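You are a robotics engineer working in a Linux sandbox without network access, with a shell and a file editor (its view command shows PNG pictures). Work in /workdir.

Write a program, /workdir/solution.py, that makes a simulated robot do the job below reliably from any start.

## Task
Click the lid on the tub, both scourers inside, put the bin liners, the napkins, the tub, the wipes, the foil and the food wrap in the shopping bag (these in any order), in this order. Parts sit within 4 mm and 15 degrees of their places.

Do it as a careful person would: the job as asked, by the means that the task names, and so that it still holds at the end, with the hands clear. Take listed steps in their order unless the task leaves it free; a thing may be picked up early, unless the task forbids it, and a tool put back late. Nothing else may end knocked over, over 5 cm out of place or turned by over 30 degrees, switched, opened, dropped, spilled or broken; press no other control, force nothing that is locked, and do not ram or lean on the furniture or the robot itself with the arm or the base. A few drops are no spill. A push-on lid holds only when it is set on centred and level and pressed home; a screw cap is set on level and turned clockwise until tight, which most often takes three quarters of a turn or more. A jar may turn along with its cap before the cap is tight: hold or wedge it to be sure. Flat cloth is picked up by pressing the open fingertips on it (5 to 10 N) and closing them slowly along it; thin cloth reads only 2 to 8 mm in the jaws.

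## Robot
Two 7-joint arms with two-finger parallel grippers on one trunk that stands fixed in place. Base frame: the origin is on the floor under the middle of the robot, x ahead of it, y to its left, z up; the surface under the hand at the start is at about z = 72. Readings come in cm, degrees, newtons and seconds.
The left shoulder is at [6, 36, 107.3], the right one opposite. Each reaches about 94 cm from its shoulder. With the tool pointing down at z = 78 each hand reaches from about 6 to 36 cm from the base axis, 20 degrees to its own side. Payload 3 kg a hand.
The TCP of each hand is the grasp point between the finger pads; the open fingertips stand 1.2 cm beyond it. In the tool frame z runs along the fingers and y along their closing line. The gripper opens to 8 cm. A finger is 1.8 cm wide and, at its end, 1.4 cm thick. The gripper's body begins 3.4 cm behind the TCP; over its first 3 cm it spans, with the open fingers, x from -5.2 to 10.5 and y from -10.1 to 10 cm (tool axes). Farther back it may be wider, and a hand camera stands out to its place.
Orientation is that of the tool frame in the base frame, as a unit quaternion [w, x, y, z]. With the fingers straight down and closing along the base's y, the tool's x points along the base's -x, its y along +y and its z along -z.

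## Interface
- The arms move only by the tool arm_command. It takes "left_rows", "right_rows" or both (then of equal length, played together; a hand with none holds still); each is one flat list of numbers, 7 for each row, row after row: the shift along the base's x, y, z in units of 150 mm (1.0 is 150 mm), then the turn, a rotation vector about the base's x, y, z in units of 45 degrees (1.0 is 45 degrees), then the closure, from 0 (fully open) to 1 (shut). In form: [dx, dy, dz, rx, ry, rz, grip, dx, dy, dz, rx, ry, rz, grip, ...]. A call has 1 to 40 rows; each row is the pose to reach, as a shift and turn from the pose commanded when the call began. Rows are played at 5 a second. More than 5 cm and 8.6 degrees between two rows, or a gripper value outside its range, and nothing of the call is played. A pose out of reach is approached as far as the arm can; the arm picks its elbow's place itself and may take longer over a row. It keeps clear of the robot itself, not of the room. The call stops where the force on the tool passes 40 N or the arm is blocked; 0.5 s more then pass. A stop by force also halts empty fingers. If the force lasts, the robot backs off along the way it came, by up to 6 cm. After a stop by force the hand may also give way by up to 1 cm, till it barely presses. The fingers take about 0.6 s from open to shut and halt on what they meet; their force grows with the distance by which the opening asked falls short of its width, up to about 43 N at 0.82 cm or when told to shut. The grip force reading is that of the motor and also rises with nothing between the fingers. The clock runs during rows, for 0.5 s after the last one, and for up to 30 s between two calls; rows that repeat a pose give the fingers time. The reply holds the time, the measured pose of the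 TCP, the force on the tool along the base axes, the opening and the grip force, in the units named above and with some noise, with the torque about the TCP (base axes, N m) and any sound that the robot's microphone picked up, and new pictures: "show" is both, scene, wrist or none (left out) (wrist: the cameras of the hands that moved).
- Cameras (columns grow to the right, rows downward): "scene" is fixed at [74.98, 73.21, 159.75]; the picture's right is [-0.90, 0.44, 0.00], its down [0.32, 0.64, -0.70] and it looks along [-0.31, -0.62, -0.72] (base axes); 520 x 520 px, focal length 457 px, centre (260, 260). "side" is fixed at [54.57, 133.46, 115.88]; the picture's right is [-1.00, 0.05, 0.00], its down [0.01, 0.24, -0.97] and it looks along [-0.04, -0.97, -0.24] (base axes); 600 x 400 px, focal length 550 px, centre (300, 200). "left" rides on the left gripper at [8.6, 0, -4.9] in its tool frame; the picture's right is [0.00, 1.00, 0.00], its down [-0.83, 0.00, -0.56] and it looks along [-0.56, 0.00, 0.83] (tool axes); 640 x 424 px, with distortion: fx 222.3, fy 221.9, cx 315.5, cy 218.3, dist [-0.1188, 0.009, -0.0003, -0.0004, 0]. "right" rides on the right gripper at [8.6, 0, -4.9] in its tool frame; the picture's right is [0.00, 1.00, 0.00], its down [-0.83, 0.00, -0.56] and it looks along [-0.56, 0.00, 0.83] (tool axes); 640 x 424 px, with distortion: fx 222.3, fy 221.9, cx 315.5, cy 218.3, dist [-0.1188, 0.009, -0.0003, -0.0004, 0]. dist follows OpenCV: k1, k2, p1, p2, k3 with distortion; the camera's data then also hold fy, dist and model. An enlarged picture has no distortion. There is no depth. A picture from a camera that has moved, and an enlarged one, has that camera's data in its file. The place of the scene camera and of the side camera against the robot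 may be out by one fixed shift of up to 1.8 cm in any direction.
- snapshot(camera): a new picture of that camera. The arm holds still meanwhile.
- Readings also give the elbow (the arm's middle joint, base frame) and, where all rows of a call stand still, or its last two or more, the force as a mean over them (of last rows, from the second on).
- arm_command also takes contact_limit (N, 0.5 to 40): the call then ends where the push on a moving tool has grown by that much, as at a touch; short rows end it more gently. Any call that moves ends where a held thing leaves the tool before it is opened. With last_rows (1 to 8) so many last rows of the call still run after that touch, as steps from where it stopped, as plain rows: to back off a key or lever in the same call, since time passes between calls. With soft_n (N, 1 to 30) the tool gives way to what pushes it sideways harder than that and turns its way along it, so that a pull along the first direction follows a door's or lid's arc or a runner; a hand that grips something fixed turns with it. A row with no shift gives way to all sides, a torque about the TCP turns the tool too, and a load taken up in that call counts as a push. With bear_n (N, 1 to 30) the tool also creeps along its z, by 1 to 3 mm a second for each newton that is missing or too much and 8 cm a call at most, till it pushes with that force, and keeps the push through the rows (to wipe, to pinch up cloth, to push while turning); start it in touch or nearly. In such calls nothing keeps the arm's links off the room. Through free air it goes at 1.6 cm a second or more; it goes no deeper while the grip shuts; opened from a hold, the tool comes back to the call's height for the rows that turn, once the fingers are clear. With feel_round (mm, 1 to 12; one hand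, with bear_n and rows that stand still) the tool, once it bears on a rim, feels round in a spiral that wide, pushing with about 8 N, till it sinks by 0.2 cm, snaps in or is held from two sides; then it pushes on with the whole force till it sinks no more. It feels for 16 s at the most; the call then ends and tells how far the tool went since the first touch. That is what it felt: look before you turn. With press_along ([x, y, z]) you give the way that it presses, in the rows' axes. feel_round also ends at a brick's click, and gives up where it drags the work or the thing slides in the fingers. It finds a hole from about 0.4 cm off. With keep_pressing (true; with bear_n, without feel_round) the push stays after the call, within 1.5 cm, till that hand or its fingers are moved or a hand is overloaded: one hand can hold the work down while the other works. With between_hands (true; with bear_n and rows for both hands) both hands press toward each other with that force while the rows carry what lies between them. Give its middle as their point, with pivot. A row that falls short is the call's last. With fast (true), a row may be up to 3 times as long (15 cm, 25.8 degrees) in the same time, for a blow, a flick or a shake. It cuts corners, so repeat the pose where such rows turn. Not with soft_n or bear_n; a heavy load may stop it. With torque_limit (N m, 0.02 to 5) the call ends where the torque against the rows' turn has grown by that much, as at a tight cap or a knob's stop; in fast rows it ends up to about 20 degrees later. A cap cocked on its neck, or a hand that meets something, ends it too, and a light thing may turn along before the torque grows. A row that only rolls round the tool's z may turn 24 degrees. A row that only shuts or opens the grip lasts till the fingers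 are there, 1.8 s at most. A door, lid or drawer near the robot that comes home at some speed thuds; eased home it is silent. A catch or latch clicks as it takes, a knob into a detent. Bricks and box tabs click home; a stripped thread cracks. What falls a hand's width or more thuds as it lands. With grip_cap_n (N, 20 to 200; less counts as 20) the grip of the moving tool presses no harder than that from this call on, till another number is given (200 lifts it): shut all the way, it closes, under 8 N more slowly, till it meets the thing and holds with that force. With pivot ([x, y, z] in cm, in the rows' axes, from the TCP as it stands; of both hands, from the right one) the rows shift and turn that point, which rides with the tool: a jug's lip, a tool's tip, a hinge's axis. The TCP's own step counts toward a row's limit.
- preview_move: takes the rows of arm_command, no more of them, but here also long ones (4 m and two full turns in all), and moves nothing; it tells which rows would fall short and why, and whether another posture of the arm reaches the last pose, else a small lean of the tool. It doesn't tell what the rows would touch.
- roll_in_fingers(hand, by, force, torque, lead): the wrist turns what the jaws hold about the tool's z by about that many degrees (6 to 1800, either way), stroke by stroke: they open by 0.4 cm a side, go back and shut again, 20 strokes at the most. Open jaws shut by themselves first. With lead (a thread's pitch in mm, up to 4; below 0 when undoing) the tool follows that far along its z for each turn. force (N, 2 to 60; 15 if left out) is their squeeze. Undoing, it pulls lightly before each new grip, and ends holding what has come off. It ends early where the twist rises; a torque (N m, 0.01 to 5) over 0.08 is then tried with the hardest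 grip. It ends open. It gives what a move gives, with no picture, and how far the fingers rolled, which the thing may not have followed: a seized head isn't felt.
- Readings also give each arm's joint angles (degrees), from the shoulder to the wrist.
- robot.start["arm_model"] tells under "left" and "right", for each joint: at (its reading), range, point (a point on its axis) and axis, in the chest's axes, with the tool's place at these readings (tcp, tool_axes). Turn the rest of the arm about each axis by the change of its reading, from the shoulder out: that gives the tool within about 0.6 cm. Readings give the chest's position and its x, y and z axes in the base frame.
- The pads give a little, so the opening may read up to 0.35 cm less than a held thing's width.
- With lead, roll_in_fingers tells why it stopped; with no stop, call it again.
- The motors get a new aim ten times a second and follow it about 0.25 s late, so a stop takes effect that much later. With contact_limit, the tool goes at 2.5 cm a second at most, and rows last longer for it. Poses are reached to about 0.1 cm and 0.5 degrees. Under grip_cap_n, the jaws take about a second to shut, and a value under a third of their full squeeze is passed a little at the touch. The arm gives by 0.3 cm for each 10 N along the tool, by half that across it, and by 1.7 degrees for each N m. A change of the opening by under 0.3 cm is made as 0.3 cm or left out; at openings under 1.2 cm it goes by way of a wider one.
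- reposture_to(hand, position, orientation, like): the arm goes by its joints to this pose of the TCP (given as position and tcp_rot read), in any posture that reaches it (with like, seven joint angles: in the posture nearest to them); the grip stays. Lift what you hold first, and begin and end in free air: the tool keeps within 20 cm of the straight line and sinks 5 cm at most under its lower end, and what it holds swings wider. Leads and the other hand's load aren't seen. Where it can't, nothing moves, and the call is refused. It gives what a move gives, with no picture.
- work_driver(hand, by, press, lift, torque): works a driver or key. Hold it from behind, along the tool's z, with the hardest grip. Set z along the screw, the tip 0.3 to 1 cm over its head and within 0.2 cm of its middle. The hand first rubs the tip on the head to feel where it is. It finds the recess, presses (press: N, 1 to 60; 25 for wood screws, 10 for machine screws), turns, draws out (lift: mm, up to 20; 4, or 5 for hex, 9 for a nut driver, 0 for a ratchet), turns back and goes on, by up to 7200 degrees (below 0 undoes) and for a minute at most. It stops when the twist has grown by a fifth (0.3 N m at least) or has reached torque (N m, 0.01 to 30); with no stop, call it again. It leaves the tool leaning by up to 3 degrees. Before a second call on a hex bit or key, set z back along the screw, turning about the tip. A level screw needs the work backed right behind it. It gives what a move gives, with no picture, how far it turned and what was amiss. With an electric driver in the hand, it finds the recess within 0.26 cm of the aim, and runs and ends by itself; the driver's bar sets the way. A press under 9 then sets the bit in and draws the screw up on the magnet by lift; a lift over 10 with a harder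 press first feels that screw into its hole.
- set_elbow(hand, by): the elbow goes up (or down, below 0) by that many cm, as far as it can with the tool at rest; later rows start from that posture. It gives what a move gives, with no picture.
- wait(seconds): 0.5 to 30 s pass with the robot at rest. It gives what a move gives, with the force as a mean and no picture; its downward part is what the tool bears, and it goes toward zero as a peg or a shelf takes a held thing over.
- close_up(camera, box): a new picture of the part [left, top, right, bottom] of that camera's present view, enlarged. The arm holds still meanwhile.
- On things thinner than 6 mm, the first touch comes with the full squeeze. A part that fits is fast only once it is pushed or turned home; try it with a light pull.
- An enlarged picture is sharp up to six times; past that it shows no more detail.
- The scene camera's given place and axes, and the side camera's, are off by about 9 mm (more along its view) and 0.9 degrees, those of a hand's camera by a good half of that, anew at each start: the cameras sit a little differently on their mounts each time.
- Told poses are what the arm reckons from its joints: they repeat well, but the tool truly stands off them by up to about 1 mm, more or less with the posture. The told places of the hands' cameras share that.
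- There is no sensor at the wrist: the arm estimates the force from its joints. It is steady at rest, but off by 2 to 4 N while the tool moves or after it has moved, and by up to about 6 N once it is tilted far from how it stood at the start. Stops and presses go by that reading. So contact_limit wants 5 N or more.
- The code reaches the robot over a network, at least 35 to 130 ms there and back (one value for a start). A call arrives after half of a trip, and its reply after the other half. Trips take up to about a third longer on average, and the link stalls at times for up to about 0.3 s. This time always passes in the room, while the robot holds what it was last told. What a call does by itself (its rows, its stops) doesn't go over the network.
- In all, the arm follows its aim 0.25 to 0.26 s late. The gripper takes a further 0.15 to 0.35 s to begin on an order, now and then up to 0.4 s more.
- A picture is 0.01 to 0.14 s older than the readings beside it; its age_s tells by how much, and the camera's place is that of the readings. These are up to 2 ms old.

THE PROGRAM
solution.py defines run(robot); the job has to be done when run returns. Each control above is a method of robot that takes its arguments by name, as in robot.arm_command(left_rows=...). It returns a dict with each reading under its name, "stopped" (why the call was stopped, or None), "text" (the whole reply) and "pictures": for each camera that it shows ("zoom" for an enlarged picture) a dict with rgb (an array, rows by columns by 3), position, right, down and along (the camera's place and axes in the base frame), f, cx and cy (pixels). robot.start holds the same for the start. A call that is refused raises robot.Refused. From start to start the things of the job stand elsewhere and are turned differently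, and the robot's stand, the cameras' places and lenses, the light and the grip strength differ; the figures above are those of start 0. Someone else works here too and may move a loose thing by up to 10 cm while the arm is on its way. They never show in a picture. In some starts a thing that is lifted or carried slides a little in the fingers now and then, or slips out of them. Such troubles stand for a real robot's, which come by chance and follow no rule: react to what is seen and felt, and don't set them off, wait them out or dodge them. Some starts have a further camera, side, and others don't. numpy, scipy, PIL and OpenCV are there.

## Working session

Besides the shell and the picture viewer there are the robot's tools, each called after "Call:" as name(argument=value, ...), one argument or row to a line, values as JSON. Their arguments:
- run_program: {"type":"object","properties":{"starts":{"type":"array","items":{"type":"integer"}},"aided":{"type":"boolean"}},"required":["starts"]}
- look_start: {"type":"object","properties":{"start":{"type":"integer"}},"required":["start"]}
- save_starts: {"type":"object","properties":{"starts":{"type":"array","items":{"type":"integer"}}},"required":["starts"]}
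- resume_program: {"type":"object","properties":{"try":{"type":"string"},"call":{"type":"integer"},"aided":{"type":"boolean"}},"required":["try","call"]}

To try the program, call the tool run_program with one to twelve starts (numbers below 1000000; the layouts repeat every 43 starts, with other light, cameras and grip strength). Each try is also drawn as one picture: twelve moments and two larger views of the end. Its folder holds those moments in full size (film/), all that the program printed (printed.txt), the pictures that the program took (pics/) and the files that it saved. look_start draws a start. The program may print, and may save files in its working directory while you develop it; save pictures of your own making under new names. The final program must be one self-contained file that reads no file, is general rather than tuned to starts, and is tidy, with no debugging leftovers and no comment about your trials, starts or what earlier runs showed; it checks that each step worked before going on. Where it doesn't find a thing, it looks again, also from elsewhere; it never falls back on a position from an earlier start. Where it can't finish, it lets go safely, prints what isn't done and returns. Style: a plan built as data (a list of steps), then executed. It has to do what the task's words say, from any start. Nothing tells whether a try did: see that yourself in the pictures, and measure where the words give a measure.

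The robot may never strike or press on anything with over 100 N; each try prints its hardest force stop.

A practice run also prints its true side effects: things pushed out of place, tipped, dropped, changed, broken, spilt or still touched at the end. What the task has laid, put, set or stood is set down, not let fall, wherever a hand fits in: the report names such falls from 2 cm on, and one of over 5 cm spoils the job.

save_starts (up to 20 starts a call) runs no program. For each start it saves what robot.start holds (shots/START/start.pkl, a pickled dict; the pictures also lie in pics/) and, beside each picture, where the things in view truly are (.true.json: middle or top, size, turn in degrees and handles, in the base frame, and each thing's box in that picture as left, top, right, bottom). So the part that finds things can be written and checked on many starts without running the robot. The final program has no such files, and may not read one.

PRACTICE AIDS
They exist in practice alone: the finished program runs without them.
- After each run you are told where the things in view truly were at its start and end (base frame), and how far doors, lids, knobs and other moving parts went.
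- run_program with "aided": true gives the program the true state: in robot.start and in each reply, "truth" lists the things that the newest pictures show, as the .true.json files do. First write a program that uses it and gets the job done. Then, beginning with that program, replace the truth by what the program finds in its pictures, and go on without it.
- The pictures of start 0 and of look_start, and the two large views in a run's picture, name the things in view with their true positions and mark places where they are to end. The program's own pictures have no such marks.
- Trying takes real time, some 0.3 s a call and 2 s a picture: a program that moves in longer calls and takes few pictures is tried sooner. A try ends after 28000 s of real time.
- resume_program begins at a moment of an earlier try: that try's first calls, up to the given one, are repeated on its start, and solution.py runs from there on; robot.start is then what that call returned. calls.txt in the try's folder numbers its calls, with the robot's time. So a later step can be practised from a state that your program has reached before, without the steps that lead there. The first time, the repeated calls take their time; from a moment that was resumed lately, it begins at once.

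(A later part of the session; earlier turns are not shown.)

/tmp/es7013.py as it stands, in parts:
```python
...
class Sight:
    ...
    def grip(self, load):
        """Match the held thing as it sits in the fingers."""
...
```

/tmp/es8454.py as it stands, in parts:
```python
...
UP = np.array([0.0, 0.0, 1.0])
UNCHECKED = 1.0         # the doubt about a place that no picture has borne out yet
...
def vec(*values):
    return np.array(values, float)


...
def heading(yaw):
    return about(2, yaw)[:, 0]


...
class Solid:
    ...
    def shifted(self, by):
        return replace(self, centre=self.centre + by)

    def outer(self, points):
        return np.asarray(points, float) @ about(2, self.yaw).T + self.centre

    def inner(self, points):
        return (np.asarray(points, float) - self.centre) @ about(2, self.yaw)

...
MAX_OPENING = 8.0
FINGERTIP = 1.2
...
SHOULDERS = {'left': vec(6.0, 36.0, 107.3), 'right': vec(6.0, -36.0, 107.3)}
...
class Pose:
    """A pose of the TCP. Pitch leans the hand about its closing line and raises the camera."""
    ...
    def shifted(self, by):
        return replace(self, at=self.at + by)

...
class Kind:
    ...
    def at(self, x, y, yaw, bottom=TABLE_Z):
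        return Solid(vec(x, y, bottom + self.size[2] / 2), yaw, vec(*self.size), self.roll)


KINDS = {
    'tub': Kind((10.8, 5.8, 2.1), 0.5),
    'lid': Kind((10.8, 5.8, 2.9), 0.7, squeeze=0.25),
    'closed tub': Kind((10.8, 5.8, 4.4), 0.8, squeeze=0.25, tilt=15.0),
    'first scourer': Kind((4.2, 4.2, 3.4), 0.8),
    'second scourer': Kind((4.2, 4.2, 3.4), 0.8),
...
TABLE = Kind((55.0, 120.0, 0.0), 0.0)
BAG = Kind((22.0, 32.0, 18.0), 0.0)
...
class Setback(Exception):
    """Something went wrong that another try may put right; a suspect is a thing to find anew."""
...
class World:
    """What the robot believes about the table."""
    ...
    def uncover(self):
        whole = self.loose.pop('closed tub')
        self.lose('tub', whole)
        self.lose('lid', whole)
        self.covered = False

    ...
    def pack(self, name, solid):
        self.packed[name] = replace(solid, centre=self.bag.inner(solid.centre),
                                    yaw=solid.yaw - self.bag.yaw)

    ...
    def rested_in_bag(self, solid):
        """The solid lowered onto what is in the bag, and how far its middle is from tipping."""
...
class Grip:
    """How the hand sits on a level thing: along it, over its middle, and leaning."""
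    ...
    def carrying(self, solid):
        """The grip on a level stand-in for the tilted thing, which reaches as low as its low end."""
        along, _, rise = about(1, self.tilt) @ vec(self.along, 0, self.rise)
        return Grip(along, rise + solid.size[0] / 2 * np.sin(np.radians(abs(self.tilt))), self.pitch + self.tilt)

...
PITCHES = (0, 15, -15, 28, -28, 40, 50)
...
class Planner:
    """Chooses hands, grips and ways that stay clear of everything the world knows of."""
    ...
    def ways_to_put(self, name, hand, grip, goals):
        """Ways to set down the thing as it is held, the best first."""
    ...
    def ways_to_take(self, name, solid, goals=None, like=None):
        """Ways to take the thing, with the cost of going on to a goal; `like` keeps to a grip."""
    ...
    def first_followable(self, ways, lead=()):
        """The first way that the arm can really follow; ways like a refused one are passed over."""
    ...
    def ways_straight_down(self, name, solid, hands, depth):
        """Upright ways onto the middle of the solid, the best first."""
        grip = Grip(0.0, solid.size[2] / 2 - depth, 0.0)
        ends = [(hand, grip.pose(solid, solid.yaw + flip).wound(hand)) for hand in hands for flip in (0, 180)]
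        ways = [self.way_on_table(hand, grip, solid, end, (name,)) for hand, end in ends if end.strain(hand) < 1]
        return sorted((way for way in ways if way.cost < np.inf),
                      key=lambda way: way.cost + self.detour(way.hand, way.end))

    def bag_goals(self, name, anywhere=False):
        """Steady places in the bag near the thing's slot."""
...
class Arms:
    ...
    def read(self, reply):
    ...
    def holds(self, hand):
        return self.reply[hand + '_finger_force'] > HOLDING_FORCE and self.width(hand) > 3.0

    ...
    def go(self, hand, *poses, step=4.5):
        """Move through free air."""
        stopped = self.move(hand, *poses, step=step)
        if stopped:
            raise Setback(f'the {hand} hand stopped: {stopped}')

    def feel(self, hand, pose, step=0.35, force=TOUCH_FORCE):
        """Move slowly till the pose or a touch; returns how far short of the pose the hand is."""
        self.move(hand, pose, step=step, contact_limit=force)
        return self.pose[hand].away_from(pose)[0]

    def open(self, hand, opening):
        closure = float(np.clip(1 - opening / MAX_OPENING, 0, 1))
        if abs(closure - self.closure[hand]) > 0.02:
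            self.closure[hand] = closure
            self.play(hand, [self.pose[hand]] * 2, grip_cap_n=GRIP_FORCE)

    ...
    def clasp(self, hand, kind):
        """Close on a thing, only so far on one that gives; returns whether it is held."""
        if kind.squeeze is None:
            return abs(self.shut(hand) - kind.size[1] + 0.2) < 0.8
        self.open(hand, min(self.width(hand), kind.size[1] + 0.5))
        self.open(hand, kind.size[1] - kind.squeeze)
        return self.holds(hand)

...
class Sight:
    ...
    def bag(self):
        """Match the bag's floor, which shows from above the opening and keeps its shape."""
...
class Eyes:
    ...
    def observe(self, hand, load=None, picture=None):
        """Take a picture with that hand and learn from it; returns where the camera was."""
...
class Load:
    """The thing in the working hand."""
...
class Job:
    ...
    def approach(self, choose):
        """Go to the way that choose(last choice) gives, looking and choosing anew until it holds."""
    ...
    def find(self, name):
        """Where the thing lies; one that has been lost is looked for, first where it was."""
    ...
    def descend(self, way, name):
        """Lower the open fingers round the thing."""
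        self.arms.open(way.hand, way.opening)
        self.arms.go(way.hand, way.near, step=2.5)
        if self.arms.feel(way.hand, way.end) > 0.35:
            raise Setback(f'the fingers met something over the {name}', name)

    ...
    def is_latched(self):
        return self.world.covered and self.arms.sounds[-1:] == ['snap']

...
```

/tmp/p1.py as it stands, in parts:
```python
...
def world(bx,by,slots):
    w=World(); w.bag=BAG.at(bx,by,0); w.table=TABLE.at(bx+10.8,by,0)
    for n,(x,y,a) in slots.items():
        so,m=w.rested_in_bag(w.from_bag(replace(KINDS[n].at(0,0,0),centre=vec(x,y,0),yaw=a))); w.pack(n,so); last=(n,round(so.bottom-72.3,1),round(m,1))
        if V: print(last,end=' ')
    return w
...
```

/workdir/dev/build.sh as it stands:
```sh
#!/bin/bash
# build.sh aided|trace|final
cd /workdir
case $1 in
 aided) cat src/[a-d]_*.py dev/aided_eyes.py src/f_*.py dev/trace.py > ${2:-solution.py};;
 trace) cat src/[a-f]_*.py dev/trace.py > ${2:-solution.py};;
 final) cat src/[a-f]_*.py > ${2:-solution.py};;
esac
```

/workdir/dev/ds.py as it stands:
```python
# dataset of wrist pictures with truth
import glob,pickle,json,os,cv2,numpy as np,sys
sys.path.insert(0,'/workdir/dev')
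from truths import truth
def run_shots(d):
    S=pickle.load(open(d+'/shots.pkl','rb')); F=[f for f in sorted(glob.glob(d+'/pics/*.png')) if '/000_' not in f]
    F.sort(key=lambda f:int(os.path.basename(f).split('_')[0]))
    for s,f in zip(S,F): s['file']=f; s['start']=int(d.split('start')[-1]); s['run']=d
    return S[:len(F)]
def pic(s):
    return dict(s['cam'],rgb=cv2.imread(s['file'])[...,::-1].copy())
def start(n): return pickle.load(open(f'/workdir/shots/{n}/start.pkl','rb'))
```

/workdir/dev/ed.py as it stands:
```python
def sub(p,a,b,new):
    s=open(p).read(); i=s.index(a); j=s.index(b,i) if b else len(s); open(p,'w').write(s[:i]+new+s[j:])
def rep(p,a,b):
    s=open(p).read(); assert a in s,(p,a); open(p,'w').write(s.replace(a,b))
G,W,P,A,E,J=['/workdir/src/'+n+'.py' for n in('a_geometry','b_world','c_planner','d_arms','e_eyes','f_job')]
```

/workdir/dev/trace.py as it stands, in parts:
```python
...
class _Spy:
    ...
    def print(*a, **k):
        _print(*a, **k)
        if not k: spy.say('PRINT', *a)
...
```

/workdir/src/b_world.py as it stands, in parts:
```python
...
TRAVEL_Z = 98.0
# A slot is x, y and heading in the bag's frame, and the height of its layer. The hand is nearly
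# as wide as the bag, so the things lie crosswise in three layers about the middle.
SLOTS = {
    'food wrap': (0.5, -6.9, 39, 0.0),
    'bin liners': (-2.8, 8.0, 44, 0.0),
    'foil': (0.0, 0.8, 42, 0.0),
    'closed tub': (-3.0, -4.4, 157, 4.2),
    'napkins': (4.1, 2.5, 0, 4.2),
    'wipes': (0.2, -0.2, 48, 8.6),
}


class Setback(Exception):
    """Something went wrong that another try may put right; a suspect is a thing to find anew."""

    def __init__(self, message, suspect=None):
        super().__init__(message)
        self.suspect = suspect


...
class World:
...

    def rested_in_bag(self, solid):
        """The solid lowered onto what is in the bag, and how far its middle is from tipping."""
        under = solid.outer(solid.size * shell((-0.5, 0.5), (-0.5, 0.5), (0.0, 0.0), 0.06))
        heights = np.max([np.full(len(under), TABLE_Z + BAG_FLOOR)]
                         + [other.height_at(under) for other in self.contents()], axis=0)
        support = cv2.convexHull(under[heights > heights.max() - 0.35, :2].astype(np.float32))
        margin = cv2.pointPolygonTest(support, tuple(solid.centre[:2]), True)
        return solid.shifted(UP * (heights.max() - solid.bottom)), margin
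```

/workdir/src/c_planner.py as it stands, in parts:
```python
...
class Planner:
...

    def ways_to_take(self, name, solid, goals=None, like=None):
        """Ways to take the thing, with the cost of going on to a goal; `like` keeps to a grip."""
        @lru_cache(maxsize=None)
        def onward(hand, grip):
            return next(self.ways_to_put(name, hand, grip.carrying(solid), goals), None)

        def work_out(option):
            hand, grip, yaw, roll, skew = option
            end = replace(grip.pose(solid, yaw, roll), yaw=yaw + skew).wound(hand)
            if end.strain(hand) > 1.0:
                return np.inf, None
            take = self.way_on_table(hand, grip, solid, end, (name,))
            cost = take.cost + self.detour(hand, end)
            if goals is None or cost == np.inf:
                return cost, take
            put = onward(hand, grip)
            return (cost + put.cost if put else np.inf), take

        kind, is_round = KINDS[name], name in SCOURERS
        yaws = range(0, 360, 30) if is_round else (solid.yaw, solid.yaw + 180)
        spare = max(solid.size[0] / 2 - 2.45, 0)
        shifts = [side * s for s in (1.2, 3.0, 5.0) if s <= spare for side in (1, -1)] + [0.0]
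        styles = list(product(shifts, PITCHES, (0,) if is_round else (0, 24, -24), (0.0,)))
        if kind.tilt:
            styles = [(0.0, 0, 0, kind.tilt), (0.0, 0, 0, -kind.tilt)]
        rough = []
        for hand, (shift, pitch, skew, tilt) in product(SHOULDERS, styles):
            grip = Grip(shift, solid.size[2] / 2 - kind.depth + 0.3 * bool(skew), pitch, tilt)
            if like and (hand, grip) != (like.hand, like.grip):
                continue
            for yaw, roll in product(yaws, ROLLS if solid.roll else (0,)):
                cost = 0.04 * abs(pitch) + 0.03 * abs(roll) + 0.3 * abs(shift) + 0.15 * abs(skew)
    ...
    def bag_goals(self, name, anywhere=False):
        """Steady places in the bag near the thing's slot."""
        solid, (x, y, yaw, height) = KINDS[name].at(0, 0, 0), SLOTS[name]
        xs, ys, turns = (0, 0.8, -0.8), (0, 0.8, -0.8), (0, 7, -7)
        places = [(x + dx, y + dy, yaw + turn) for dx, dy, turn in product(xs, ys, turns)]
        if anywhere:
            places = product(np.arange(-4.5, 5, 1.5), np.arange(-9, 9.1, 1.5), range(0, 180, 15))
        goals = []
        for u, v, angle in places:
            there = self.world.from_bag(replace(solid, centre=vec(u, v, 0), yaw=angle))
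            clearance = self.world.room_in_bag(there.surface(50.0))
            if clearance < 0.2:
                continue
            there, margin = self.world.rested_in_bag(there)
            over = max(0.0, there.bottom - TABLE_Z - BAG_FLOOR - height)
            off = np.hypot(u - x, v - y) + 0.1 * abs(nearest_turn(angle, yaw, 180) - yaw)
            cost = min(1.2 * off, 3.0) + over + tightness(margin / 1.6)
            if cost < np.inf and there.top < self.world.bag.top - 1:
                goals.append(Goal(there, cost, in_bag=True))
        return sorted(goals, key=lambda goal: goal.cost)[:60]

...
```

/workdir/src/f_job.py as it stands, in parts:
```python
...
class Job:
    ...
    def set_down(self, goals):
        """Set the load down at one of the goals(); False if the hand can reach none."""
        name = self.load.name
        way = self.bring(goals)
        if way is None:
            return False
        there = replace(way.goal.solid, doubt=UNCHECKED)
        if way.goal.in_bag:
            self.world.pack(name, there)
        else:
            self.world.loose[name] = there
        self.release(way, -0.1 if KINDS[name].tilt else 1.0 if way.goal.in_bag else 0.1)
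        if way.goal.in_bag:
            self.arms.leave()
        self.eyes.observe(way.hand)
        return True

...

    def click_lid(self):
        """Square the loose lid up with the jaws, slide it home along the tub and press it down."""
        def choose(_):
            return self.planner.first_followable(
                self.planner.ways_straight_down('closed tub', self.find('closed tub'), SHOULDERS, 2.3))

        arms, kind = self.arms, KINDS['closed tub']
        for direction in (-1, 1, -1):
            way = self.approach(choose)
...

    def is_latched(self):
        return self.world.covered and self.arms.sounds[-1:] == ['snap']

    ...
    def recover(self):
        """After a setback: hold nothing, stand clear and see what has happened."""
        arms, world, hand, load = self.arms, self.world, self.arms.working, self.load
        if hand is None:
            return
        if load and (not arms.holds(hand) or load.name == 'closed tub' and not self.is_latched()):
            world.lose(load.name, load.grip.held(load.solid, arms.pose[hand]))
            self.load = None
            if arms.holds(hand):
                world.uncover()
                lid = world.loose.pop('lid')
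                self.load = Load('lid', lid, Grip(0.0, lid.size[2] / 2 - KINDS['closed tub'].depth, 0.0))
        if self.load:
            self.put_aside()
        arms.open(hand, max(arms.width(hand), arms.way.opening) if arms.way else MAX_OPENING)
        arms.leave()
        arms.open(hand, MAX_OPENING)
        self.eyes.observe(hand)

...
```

```bash
cd /workdir; export OMP_NUM_THREADS=1; cat > /tmp/e4.py <<'EOF'
exec(open('/workdir/dev/ed.py').read())
sub(W,"# A slot is x, y","class Setback",'''# A slot is x, y and heading in the bag's frame, and the height of its layer. The hand is nearly
# as wide as the bag, so the things lie crosswise in three layers about the middle. The tub
# comes last, since a push on it or on what it lies on can spring its lid.
SLOTS = {
    'food wrap': (0.5, -6.9, 39, 0.0),
    'bin liners': (-2.8, 8.0, 44, 0.0),
    'foil': (0.0, 0.8, 42, 0.0),
    'wipes': (0.8, -4.7, 170, 4.2),
    'napkins': (4.1, 2.6, 0, 4.2),
    'closed tub': (1.2, -1.0, 45, 8.4),
}


''')
rep(W,'''    def rested_in_bag(self, solid):
        """The solid lowered onto what is in the bag, and how far its middle is from tipping."""
''','''    def rested_in_bag(self, solid, unevenness):
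        """The solid lowered onto what is in the bag, and how far its middle is from tipping."""
''')
rep(W,"heights > heights.max() - 0.35, :2]","heights > heights.max() - unevenness, :2]")
rep(P,"self.world.rested_in_bag(there)","self.world.rested_in_bag(there, 1.2 if KINDS[name].tilt else 0.35)")
rep(P,'''    def ways_to_take(self, name, solid, goals=None, like=None):
        """Ways to take the thing, with the cost of going on to a goal; `like` keeps to a grip."""
''','''    def ways_to_take(self, name, solid, goals=None, like=None):
        """Ways to take the thing, with the cost of going on to a goal; `like` keeps to a grip.

        A thing taken askew stays partly so in the jaws, which will only do for a free spot.
        """
''')
rep(P,'''        styles = list(product(shifts, PITCHES, (0,) if is_round else (0, 24, -24), (0.0,)))
''','''        exact = is_round or any(goal.in_bag or goal.beside for goal in goals or ())
        styles = list(product(shifts, PITCHES, (0,) if exact else (0, 24, -24), (0.0,)))
''')
sub(J,"    def click_lid(self):","    def is_latched(self):",'''    def over_tub(self, depth):
        """Bring a hand upright over the covered tub; returns its way down to that depth."""
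        way = self.approach(lambda _: self.planner.first_followable(
            self.planner.ways_straight_down('closed tub', self.find('closed tub'), SHOULDERS, depth)))
        if way is None:
            raise Setback('the tub is out of reach')
        return way

    def click_lid(self):
        """Work the loose lid home from either end; one that will not go is taken off again."""
        for direction in (-1, 1):
            way = self.over_tub(2.3)
            self.slide_lid(way, direction)
            self.press_lid(way)
            if self.is_latched():
                self.eyes.observe(way.hand)
                return
        way = self.over_tub(0.5)
        self.descend(way, 'closed tub')
        self.arms.clasp(way.hand, KINDS['lid'])
        self.hold_bare_lid()
        self.arms.go(way.hand, way.near, way.hover, step=2.0)
        raise Setback('the lid does not click')

    def slide_lid(self, way, direction):
        """Centre the lid on the tub between the jaws, then slide it till it drags the tub along."""
        arms, hand, kind, tub = self.arms, way.hand, KINDS['closed tub'], self.world.loose['closed tub']
        self.descend(way, 'closed tub')
        arms.clasp(hand, kind)
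        arms.open(hand, 6.3)
        upper = way.end.shifted(1.6 * UP)
        arms.go(hand, upper, step=1.0)
        arms.clasp(hand, kind)
        slide = direction * 0.9 * heading(tub.yaw)
        arms.go(hand, upper.shifted(slide + 0.05 * UP), step=0.25)
        arms.open(hand, 6.6)
        self.world.loose['closed tub'] = replace(tub.shifted(slide), doubt=UNCHECKED)

    def press_lid(self, way):
        arms, hand, tub = self.arms, way.hand, self.world.loose['closed tub']
        top = replace(way.end, at=tub.outer([0, 0, tub.size[2] / 2 + FINGERTIP]))
        arms.go(hand, top.shifted(1.5 * UP), step=1.5)
        arms.open(hand, 3.0)
        arms.go(hand, top.shifted(0.6 * UP), step=0.5)
        for force in (24, 36):
            if not self.is_latched():
                arms.feel(hand, top.shifted(-1.5 * UP), step=0.12, force=force)
                arms.go(hand, top.shifted(0.9 * UP), step=0.5)
        arms.go(hand, way.hover, step=2.5)
        arms.open(hand, MAX_OPENING)

    def hold_bare_lid(self):
        """Note that the hand has the lid without the tub."""
        self.world.uncover()
        lid = self.world.loose.pop('lid')
        self.load = Load('lid', lid, Grip(0.0, lid.size[2] / 2 - KINDS['lid'].depth, 0.0))

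''')
rep(J,'''            if arms.holds(hand):
                world.uncover()
                lid = world.loose.pop('lid')
                self.load = Load('lid', lid, Grip(0.0, lid.size[2] / 2 - KINDS['closed tub'].depth, 0.0))
''','''            if arms.holds(hand):
                self.hold_bare_lid()
''')
rep(J,"1.0 if way.goal.in_bag else 0.1","0.6 if way.goal.in_bag else 0.1")
EOF
python3 /tmp/e4.py; dev/build.sh trace; cat > /tmp/p2.py <<'EOF'
exec(open('/workdir/dev/eye.py').read())
class FA:
    working='left'; pose={h:Pose(vec(45,0,98),0.) for h in SHOULDERS}
for bx,by in ((42,-44),(42,36),(62,6),(47,-9),(62,-30)):
    w=World(); w.bag=BAG.at(bx,by,0); w.table=TABLE.at(bx+10.8,by,0); Pl=Planner(w,FA); print('bag',bx,by)
    for n in SLOTS:
        k=KINDS[n]; G=Pl.bag_goals(n); best=None; out=[]
        for h in SHOULDERS:
            for t in ((15,-15) if k.tilt else (0,)):
                g=Grip(0,k.size[2]/2-k.depth,0,t).carrying(k.at(0,0,0)); way=next(Pl.ways_to_put(n,h,g,G),None)
                out.append(way and f'{h[0]}{t} c{way.cost:.1f} {w.bag.inner(way.goal.solid.centre)} y{way.end.yaw:.0f}')
                if way and (not best or way.cost<best.cost): best=way
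        print('  ',n,len(G),*out,sep=' | ')
        w.pack(n,(best.goal if best else G[0]).solid)
EOF
python3 /tmp/p2.py
```

```text
bag 42 -44
   | food wrap | 21 | None | r0 c2.9 [ 0.5 -6.1 -6.6] y46
   | bin liners | 27 | None | r0 c3.8 [-2.   7.2 -6.1] y44
   | foil | 14 | None | None
   | wipes | 27 | None | r0 c1.0 [ 0.8  -4.7  -2.85] y-10
   | napkins | 6 | None | r0 c2.8 [ 4.1   2.6  -2.34] y7
   | closed tub | 27 | None | None | r15 c1.7 [ 0.4  -1.    1.96] y45 | r-15 c0.3 [ 1.2  -1.    1.96] y45
bag 42 36
   | food wrap | 21 | l0 c2.8 [ 0.5 -6.1 -6.6] y46 | r0 c2.9 [ 0.5 -6.1 -6.6] y39
   | bin liners | 27 | l0 c3.8 [-2.   7.2 -6.1] y44 | None
   | foil | 14 | None | None
   | wipes | 27 | l0 c0.9 [ 0.8  -4.7  -2.85] y-10 | r0 c1.5 [ 0.8  -4.7  -2.85] y-10
   | napkins | 6 | l0 c2.8 [ 4.1   2.6  -2.34] y7 | None
   | closed tub | 27 | l15 c0.5 [ 1.2  -1.    1.96] y-135 | l-15 c0.3 [ 1.2  -1.    1.96] y45 | r15 c0.7 [ 1.2  -1.    1.96] y225 | r-15 c0.3 [ 1.2  -1.    1.96] y45
bag 62 6
   | food wrap | 21 | l0 c2.7 [ 0.5 -6.1 -6.6] y46 | r0 c2.7 [ 0.5 -6.1 -6.6] y46
   | bin liners | 27 | l0 c3.7 [-2.   7.2 -6.1] y44 | r0 c3.7 [-2.   7.2 -6.1] y44
   | foil | 14 | None | None
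   | wipes | 27 | l0 c0.9 [ 0.8  -4.7  -2.85] y-10 | r0 c0.9 [ 0.8  -4.7  -2.85] y-10
   | napkins | 6 | l0 c2.7 [ 4.1   2.6  -2.34] y7 | r0 c2.7 [ 4.1   2.6  -2.34] y7
   | closed tub | 27 | l15 c0.4 [ 1.2  -1.    1.96] y-135 | l-15 c0.2 [ 1.2  -1.    1.96] y45 | r15 c1.0 [ 1.2  -1.    1.96] y225 | r-15 c0.2 [ 1.2  -1.    1.96] y45
bag 47 -9
   | food wrap | 21 | l0 c2.9 [ 0.5 -6.1 -6.6] y46 | r0 c2.7 [ 0.5 -6.1 -6.6] y46
   | bin liners | 27 | l0 c3.7 [-2.   7.2 -6.1] y44 | r0 c3.7 [-2.   7.2 -6.1] y44
   | foil | 14 | None | None
   | wipes | 27 | l0 c0.9 [ 0.8  -4.7  -2.85] y-10 | r0 c0.9 [ 0.8  -4.7  -2.85] y-10
   | napkins | 6 | l0 c2.7 [ 4.1   2.6  -2.34] y7 | r0 c2.7 [ 4.1   2.6  -2.34] y7
   | closed tub | 27 | l15 c0.4 [ 1.2  -1.    1.96] y-135 | l-15 c0.4 [ 1.2  -1.    1.96] y45 | r15 c1.6 [ 1.2  -1.    1.96] y218 | r-15 c0.2 [ 1.2  -1.    1.96] y45
bag 62 -30
   | food wrap | 21 | None | r0 c2.8 [ 0.5 -6.1 -6.6] y46
   | bin liners | 27 | None | r0 c3.7 [-2.   7.2 -6.1] y44
   | foil | 14 | None | None
   | wipes | 27 | None | r0 c1.0 [ 0.8  -4.7  -2.85] y-10
   | napkins | 6 | None | r0 c2.8 [ 4.1   2.6  -2.34] y7
   | closed tub | 27 | None | None | r15 c1.7 [ 0.4  -1.    1.96] y45 | r-15 c0.3 [ 1.2  -1.    1.96] y45
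```

Call:
run_program(
  starts=[9,10,15,16,18,19,20,21,22,23],
  aided=true,
)

```text
start 9: the program ran to its end; ended at 571 s after 429 calls; force stops 0; side effects: none; picture: runs/045_start9/film.png
truly, at the start (base frame, cm): tub middle [59.1, 35.0, 73.0], turned 86.0 degrees; steel scourer middle [50.5, 34.7, 73.7], turned 117.0 degrees; steel scourer middle [73.4, 34.6, 73.7], turned 67.0 degrees; tub lid middle [79.2, 24.3, 73.4], turned 144.0 degrees; bin liners middle [62.4, 54.9, 74.6], turned 70.0 degrees; shopping bag middle [62.4, 6.0, 79.2]; napkins middle [89.2, -13.8, 74.1], turned -95.0 degrees; wipes middle [67.0, -30.4, 73.6], turned 85.0 degrees; foil middle [61.7, -18.8, 74.1], turned 1.0 degrees; food wrap middle [68.4, -41.2, 74.1], turned 98.0 degrees
truly, at the end (base frame, cm): tub middle [63.7, 5.3, 81.0], turned -143.0 degrees; steel scourer middle [61.8, 3.6, 82.0], turned -19.0 degrees; steel scourer middle [65.7, 6.6, 82.2], turned 19.0 degrees; tub lid middle [63.7, 5.1, 83.0], turned -143.0 degrees; bin liners middle [58.0, 14.7, 74.6], turned -45.0 degrees; shopping bag middle [61.7, 6.1, 79.3]; napkins middle [64.9, 9.6, 78.3]; wipes middle [62.2, 1.3, 77.8]; foil middle [61.4, 7.0, 74.2], turned 42.0 degrees; food wrap middle [62.1, -1.0, 74.2], turned 129.0 degrees
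Setback: the fingers missed the wipes
Done.
end 570.5

start 10: the program ran to its end; ended at 418 s after 340 calls; force stops 0; side effects: none; picture: runs/045_start10/film.png
truly, at the start (base frame, cm): tub middle [38.7, 65.8, 73.0], turned -15.0 degrees; steel scourer middle [50.7, 72.9, 73.7], turned 163.0 degrees; steel scourer middle [41.0, 56.9, 73.7], turned 24.0 degrees; tub lid middle [63.4, 48.4, 73.4], turned 69.0 degrees; bin liners middle [61.8, 77.6, 74.6], turned 129.0 degrees; shopping bag middle [42.4, 36.0, 79.2]; napkins middle [65.8, 6.8, 74.1], turned 78.0 degrees; wipes middle [53.5, 6.9, 73.6], turned 171.0 degrees; foil middle [31.5, 3.5, 74.1], turned -91.0 degrees; food wrap middle [43.9, 1.0, 74.1], turned -1.0 degrees
truly, at the end (base frame, cm): tub middle [43.5, 35.0, 81.0], turned 39.0 degrees; steel scourer middle [45.4, 36.3, 82.2], turned -153.0 degrees; steel scourer middle [41.6, 33.2, 81.9], turned 159.0 degrees; tub lid middle [43.5, 34.8, 82.8], turned -140.0 degrees; bin liners middle [38.9, 44.0, 74.6], turned -47.0 degrees; shopping bag middle [41.6, 36.3, 79.3]; napkins middle [45.8, 39.3, 78.3]; wipes middle [42.0, 31.3, 77.8]; foil middle [41.6, 37.2, 74.1], turned -140.0 degrees; food wrap middle [42.2, 28.9, 74.2], turned 128.0 degrees
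Done.
end 417.5

start 15: the program ran to its end; ended at 418 s after 316 calls; force stops 0; side effects: none; picture: runs/045_start15/film.png
truly, at the start (base frame, cm): tub middle [68.2, 35.8, 73.0], turned -47.0 degrees; steel scourer middle [74.6, 23.5, 73.7], turned 7.0 degrees; steel scourer middle [51.2, 21.6, 73.7], turned 28.0 degrees; tub lid middle [55.0, 35.9, 73.4], turned 0.0 degrees; bin liners middle [61.9, 20.5, 74.6], turned -36.0 degrees; shopping bag middle [62.4, -4.0, 79.2]; napkins middle [85.1, -22.1, 74.1], turned 40.0 degrees; wipes middle [91.0, -37.6, 73.6], turned 77.0 degrees; foil middle [50.7, -36.5, 74.1], turned -97.0 degrees; food wrap middle [59.5, -32.4, 74.1], turned 178.0 degrees
truly, at the end (base frame, cm): tub middle [63.8, -4.9, 81.0], turned 42.0 degrees; steel scourer middle [65.6, -3.4, 82.2], turned 48.0 degrees; steel scourer middle [61.9, -6.7, 81.9], turned 122.0 degrees; tub lid middle [63.8, -5.1, 82.8], turned 42.0 degrees; bin liners middle [59.0, 4.1, 74.6], turned -46.0 degrees; shopping bag middle [61.6, -3.8, 79.3]; napkins middle [65.7, -0.6, 78.3]; wipes middle [62.4, -8.5, 77.8]; foil middle [61.1, -3.3, 74.1], turned -137.0 degrees; food wrap middle [62.0, -10.7, 74.2], turned 128.0 degrees
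Done.
end 417.6

start 16: the program ran to its end; ended at 484 s after 356 calls; force stops 0; side effects: none; picture: runs/045_start16/film.png
truly, at the start (base frame, cm): tub middle [53.8, 9.1, 73.0], turned -77.0 degrees; steel scourer middle [72.7, -3.3, 73.7], turned 98.0 degrees; steel scourer middle [55.5, -5.7, 73.7], turned -105.0 degrees; tub lid middle [41.1, 11.7, 73.4], turned -25.0 degrees; bin liners middle [46.5, -8.1, 74.6], turned -85.0 degrees; shopping bag middle [47.5, -29.0, 79.2]; napkins middle [59.1, -52.3, 74.1], turned 38.0 degrees; wipes middle [57.6, -66.7, 73.6], turned -67.0 degrees; foil middle [36.6, -70.0, 74.1], turned -77.0 degrees; food wrap middle [46.5, -60.3, 74.1], turned 178.0 degrees
truly, at the end (base frame, cm): tub middle [48.9, -30.2, 81.1], turned -140.0 degrees; steel scourer middle [47.2, -32.1, 82.0], turned 143.0 degrees; steel scourer middle [50.9, -28.9, 82.2], turned -125.0 degrees; tub lid middle [49.1, -30.4, 82.8], turned -139.0 degrees; bin liners middle [44.1, -21.1, 74.6], turned -45.0 degrees; shopping bag middle [46.7, -29.0, 79.3]; napkins middle [50.9, -26.5, 78.2]; wipes middle [47.6, -33.7, 77.8]; foil middle [46.8, -27.7, 74.2], turned -137.0 degrees; food wrap middle [47.6, -36.3, 74.2], turned 129.0 degrees
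Done.
end 484.0

start 18: the program ran to its end; ended at 293 s after 224 calls; force stops 0; side effects: none; picture: runs/045_start18/film.png
truly, at the start (base frame, cm): tub middle [60.7, 37.8, 73.0], turned 3.0 degrees; steel scourer middle [45.9, 40.1, 73.7], turned -108.0 degrees; steel scourer middle [46.6, 24.4, 73.7], turned 115.0 degrees; tub lid middle [68.0, 16.0, 73.4], turned -17.0 degrees; bin liners middle [48.0, 49.8, 74.6], turned -109.0 degrees; shopping bag middle [47.4, 1.0, 79.2]; napkins middle [67.0, -13.0, 74.1], turned 151.0 degrees; wipes middle [63.4, -40.2, 73.6], turned -93.0 degrees; foil middle [39.7, -31.8, 74.1], turned -84.0 degrees; food wrap middle [49.3, -26.9, 74.1], turned 7.0 degrees
truly, at the end (base frame, cm): tub middle [60.7, 37.8, 73.0], turned 3.0 degrees; steel scourer middle [45.9, 40.1, 73.7], turned -108.0 degrees; steel scourer middle [46.6, 24.4, 73.7], turned 115.0 degrees; tub lid middle [68.0, 16.0, 73.4], turned -17.0 degrees; bin liners middle [48.0, 49.8, 74.6], turned -109.0 degrees; shopping bag middle [47.4, 1.0, 79.2]; napkins middle [67.0, -13.0, 74.1], turned 151.0 degrees; wipes middle [63.4, -40.2, 73.6], turned -93.0 degrees; foil middle [39.7, -31.8, 74.1], turned -84.0 degrees; food wrap middle [49.3, -26.9, 74.1], turned 7.0 degrees
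Setback: the food wrap is not to be seen on the table
Setback: the food wrap is not to be seen on the table
Setback: the food wrap is not to be seen on the table
Setback: the food wrap is not to be seen on the table
Setback: the food wrap is not to be seen on the table
Not done: find the things; seat the first scourer; seat the second scourer; set the lid on the tub; click the lid home; fold the handle out of the way; bag the food wrap; bag the bin liners; bag the foil; bag the wipes; bag the napkins; bag the closed tub
end 292.8

start 19: the program ran to its end; ended at 458 s after 360 calls; force stops 0; side effects: none; picture: runs/045_start19/film.png
truly, at the start (base frame, cm): tub middle [68.1, 27.3, 73.0], turned 23.0 degrees; steel scourer middle [53.7, 29.1, 73.7], turned 88.0 degrees; steel scourer middle [45.8, 26.3, 73.7], turned 134.0 degrees; tub lid middle [57.4, 39.8, 73.4], turned 141.0 degrees; bin liners middle [85.6, 33.1, 74.6], turned 126.0 degrees; shopping bag middle [57.4, 1.0, 79.2]; napkins middle [79.9, -18.1, 74.1], turned 35.0 degrees; wipes middle [63.0, -39.4, 73.6], turned 1.0 degrees; foil middle [53.3, -33.9, 74.1], turned 75.0 degrees; food wrap middle [78.7, -42.4, 74.1], turned 26.0 degrees
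truly, at the end (base frame, cm): tub middle [60.3, 0.3, 80.9], turned -155.0 degrees; steel scourer middle [58.2, -1.1, 81.9], turned -69.0 degrees; steel scourer middle [62.6, 1.0, 81.9], turned -77.0 degrees; tub lid middle [60.4, 0.0, 82.8], turned 25.0 degrees; bin liners middle [54.1, 9.2, 74.6], turned -46.0 degrees; shopping bag middle [56.8, 1.1, 79.3]; napkins middle [61.0, 4.4, 78.3]; wipes middle [57.0, -3.4, 77.8]; foil middle [56.3, 2.2, 74.2], turned 42.0 degrees; food wrap middle [57.3, -5.9, 74.2], turned -51.0 degrees
Setback: the fingers missed the lid
Set down in the bag, but not to be made out there: the closed tub
Done.
end 458.1

start 20: the program ran to its end; ended at 461 s after 335 calls; force stops 0; side effects: none; picture: runs/045_start20/film.png
truly, at the start (base frame, cm): tub middle [52.2, 20.9, 73.0], turned 18.0 degrees; steel scourer middle [49.0, 35.8, 73.7], turned -24.0 degrees; steel scourer middle [34.5, 35.2, 73.7], turned 113.0 degrees; tub lid middle [31.0, 22.1, 73.4], turned -104.0 degrees; bin liners middle [67.5, 15.4, 74.6], turned 36.0 degrees; shopping bag middle [42.4, -4.0, 79.2]; napkins middle [63.2, -22.0, 74.1], turned -98.0 degrees; wipes middle [48.6, -49.4, 73.6], turned -176.0 degrees; foil middle [33.5, -40.2, 74.1], turned -95.0 degrees; food wrap middle [40.7, -36.5, 74.1], turned 179.0 degrees
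truly, at the end (base frame, cm): tub middle [43.8, -4.8, 81.0], turned 39.0 degrees; steel scourer middle [45.6, -3.4, 82.2], turned -77.0 degrees; steel scourer middle [41.9, -6.6, 81.9], turned 121.0 degrees; tub lid middle [43.8, -5.0, 82.8], turned -141.0 degrees; bin liners middle [38.6, 4.3, 74.6], turned -45.0 degrees; shopping bag middle [41.6, -3.7, 79.3]; napkins middle [45.7, -0.3, 78.3]; wipes middle [42.4, -8.5, 77.8]; foil middle [41.7, -2.8, 74.2], turned -137.0 degrees; food wrap middle [42.9, -10.4, 74.2], turned -51.0 degrees
Setback: the fingers missed the tub
Done.
end 461.2

start 21: the program ran to its end; ended at 543 s after 443 calls; force stops 0; side effects: none; picture: runs/045_start21/film.png
truly, at the start (base frame, cm): tub middle [63.0, 14.9, 73.0], turned 81.0 degrees; steel scourer middle [38.3, 36.1, 73.7], turned 53.0 degrees; steel scourer middle [47.0, 22.2, 73.7], turned -112.0 degrees; tub lid middle [51.1, 42.1, 73.4], turned -163.0 degrees; bin liners middle [68.1, 30.4, 74.6], turned -114.0 degrees; shopping bag middle [47.4, 1.0, 79.2]; napkins middle [72.6, -14.9, 74.1], turned -153.0 degrees; wipes middle [54.7, -42.8, 73.6], turned -175.0 degrees; foil middle [38.8, -30.2, 74.1], turned -87.0 degrees; food wrap middle [45.5, -28.2, 74.1], turned 179.0 degrees
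truly, at the end (base frame, cm): tub middle [39.3, 0.3, 77.1], turned 29.0 degrees; steel scourer middle [36.6, -0.2, 77.4], turned 21.0 degrees; steel scourer middle [40.9, 2.2, 78.0], turned -177.0 degrees; tub lid middle [38.5, 1.3, 78.3], turned -151.0 degrees; bin liners middle [43.4, 9.1, 74.6], turned -48.0 degrees; shopping bag middle [47.3, 0.6, 77.4]; napkins middle [51.2, 4.7, 76.8]; wipes middle [48.0, -5.0, 77.8]; foil middle [40.0, -3.2, 74.7], turned -141.0 degrees; food wrap middle [47.0, -6.1, 74.2], turned 133.0 degrees
Set down in the bag, but not to be made out there: the foil
Setback: the fingers missed the wipes
Setback: the place keeps changing
Set down in the bag, but not to be made out there: the closed tub
Done.
end 543.4

start 22: the program ran to its end; ended at 441 s after 344 calls; force stops 0; side effects: none; picture: runs/045_start22/film.png
truly, at the start (base frame, cm): tub middle [35.9, 21.6, 73.0], turned -102.0 degrees; steel scourer middle [57.0, 29.9, 73.7], turned -77.0 degrees; steel scourer middle [32.2, 35.4, 73.7], turned 72.0 degrees; tub lid middle [47.6, 27.1, 73.4], turned -110.0 degrees; bin liners middle [63.3, 13.3, 74.6], turned 153.0 degrees; shopping bag middle [42.4, -4.0, 79.2]; napkins middle [53.4, -24.1, 74.1], turned 8.0 degrees; wipes middle [67.0, -41.3, 73.6], turned -176.0 degrees; foil middle [32.0, -41.0, 74.1], turned 94.0 degrees; food wrap middle [42.3, -39.3, 74.1], turned 179.0 degrees
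truly, at the end (base frame, cm): tub middle [43.8, -4.5, 81.0], turned -139.0 degrees; steel scourer middle [42.1, -6.3, 81.9], turned -61.0 degrees; steel scourer middle [45.7, -3.2, 82.2], turned -63.0 degrees; tub lid middle [43.9, -4.7, 82.8], turned -139.0 degrees; bin liners middle [38.8, 4.2, 74.6], turned -45.0 degrees; shopping bag middle [41.7, -4.0, 79.3]; napkins middle [45.7, -0.2, 78.3]; wipes middle [42.5, -8.4, 77.8]; foil middle [41.5, -2.8, 74.1], turned 42.0 degrees; food wrap middle [42.4, -10.9, 74.2], turned 129.0 degrees
Done.
end 441.0

start 23: the program ran to its end; ended at 452 s after 337 calls; force stops 0; side effects: none; picture: runs/045_start23/film.png
truly, at the start (base frame, cm): tub middle [60.9, 13.7, 73.0], turned 13.0 degrees; steel scourer middle [32.9, 30.2, 73.7], turned 38.0 degrees; steel scourer middle [45.1, 26.0, 73.7], turned -34.0 degrees; tub lid middle [62.0, 32.0, 73.4], turned -145.0 degrees; bin liners middle [68.6, 1.0, 74.6], turned -28.0 degrees; shopping bag middle [47.4, -9.0, 79.2]; napkins middle [62.6, -32.3, 74.1], turned -144.0 degrees; wipes middle [61.0, -52.8, 73.6], turned -8.0 degrees; foil middle [35.8, -36.5, 74.1], turned -92.0 degrees; food wrap middle [43.7, -40.8, 74.1], turned -172.0 degrees
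truly, at the end (base frame, cm): tub middle [48.8, -10.0, 81.1], turned -142.0 degrees; steel scourer middle [50.6, -8.7, 82.3], turned -107.0 degrees; steel scourer middle [46.7, -11.7, 81.9], turned -176.0 degrees; tub lid middle [48.7, -10.2, 82.9], turned 38.0 degrees; bin liners middle [43.8, -0.9, 74.6], turned -48.0 degrees; shopping bag middle [46.5, -9.0, 78.8]; napkins middle [50.8, -5.4, 78.4]; wipes middle [47.2, -12.9, 77.8]; foil middle [46.8, -7.8, 74.1], turned -138.0 degrees; food wrap middle [47.4, -15.8, 74.2], turned -51.0 degrees
Done.
end 451.8
```

```bash
cd /workdir; ls; wc -l src/*.py; cat dev/build.sh; cat dev/lg.sh
```

```text
__pycache__
dev
pics
runs
shots
solution.py
src
start0
  213 src/a_geometry.py
  143 src/b_world.py
  400 src/c_planner.py
  147 src/d_arms.py
  476 src/e_eyes.py
  443 src/f_job.py
 1822 total
#!/bin/bash
# build.sh aided|trace|final
cd /workdir
case $1 in
 aided) cat src/[a-d]_*.py dev/aided_eyes.py src/f_*.py dev/trace.py > ${2:-solution.py};;
 trace) cat src/[a-f]_*.py dev/trace.py > ${2:-solution.py};;
 final) cat src/[a-f]_*.py > ${2:-solution.py};;
esac
#!/bin/bash
# lg.sh run_start [from-call] [to-call]: the log without plain moves
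awk -v a=${2:-0} -v b=${3:-99999} '{n=substr($1,2)+0} n>=a && n<=b' /workdir/runs/${1/_/_start}/log.txt | if [ -z "$ALL" ]; then awk '!($3=="l"||$3=="r") || /stopped|heard/'; else cat; fi | cut -c1-${W:-230}
```

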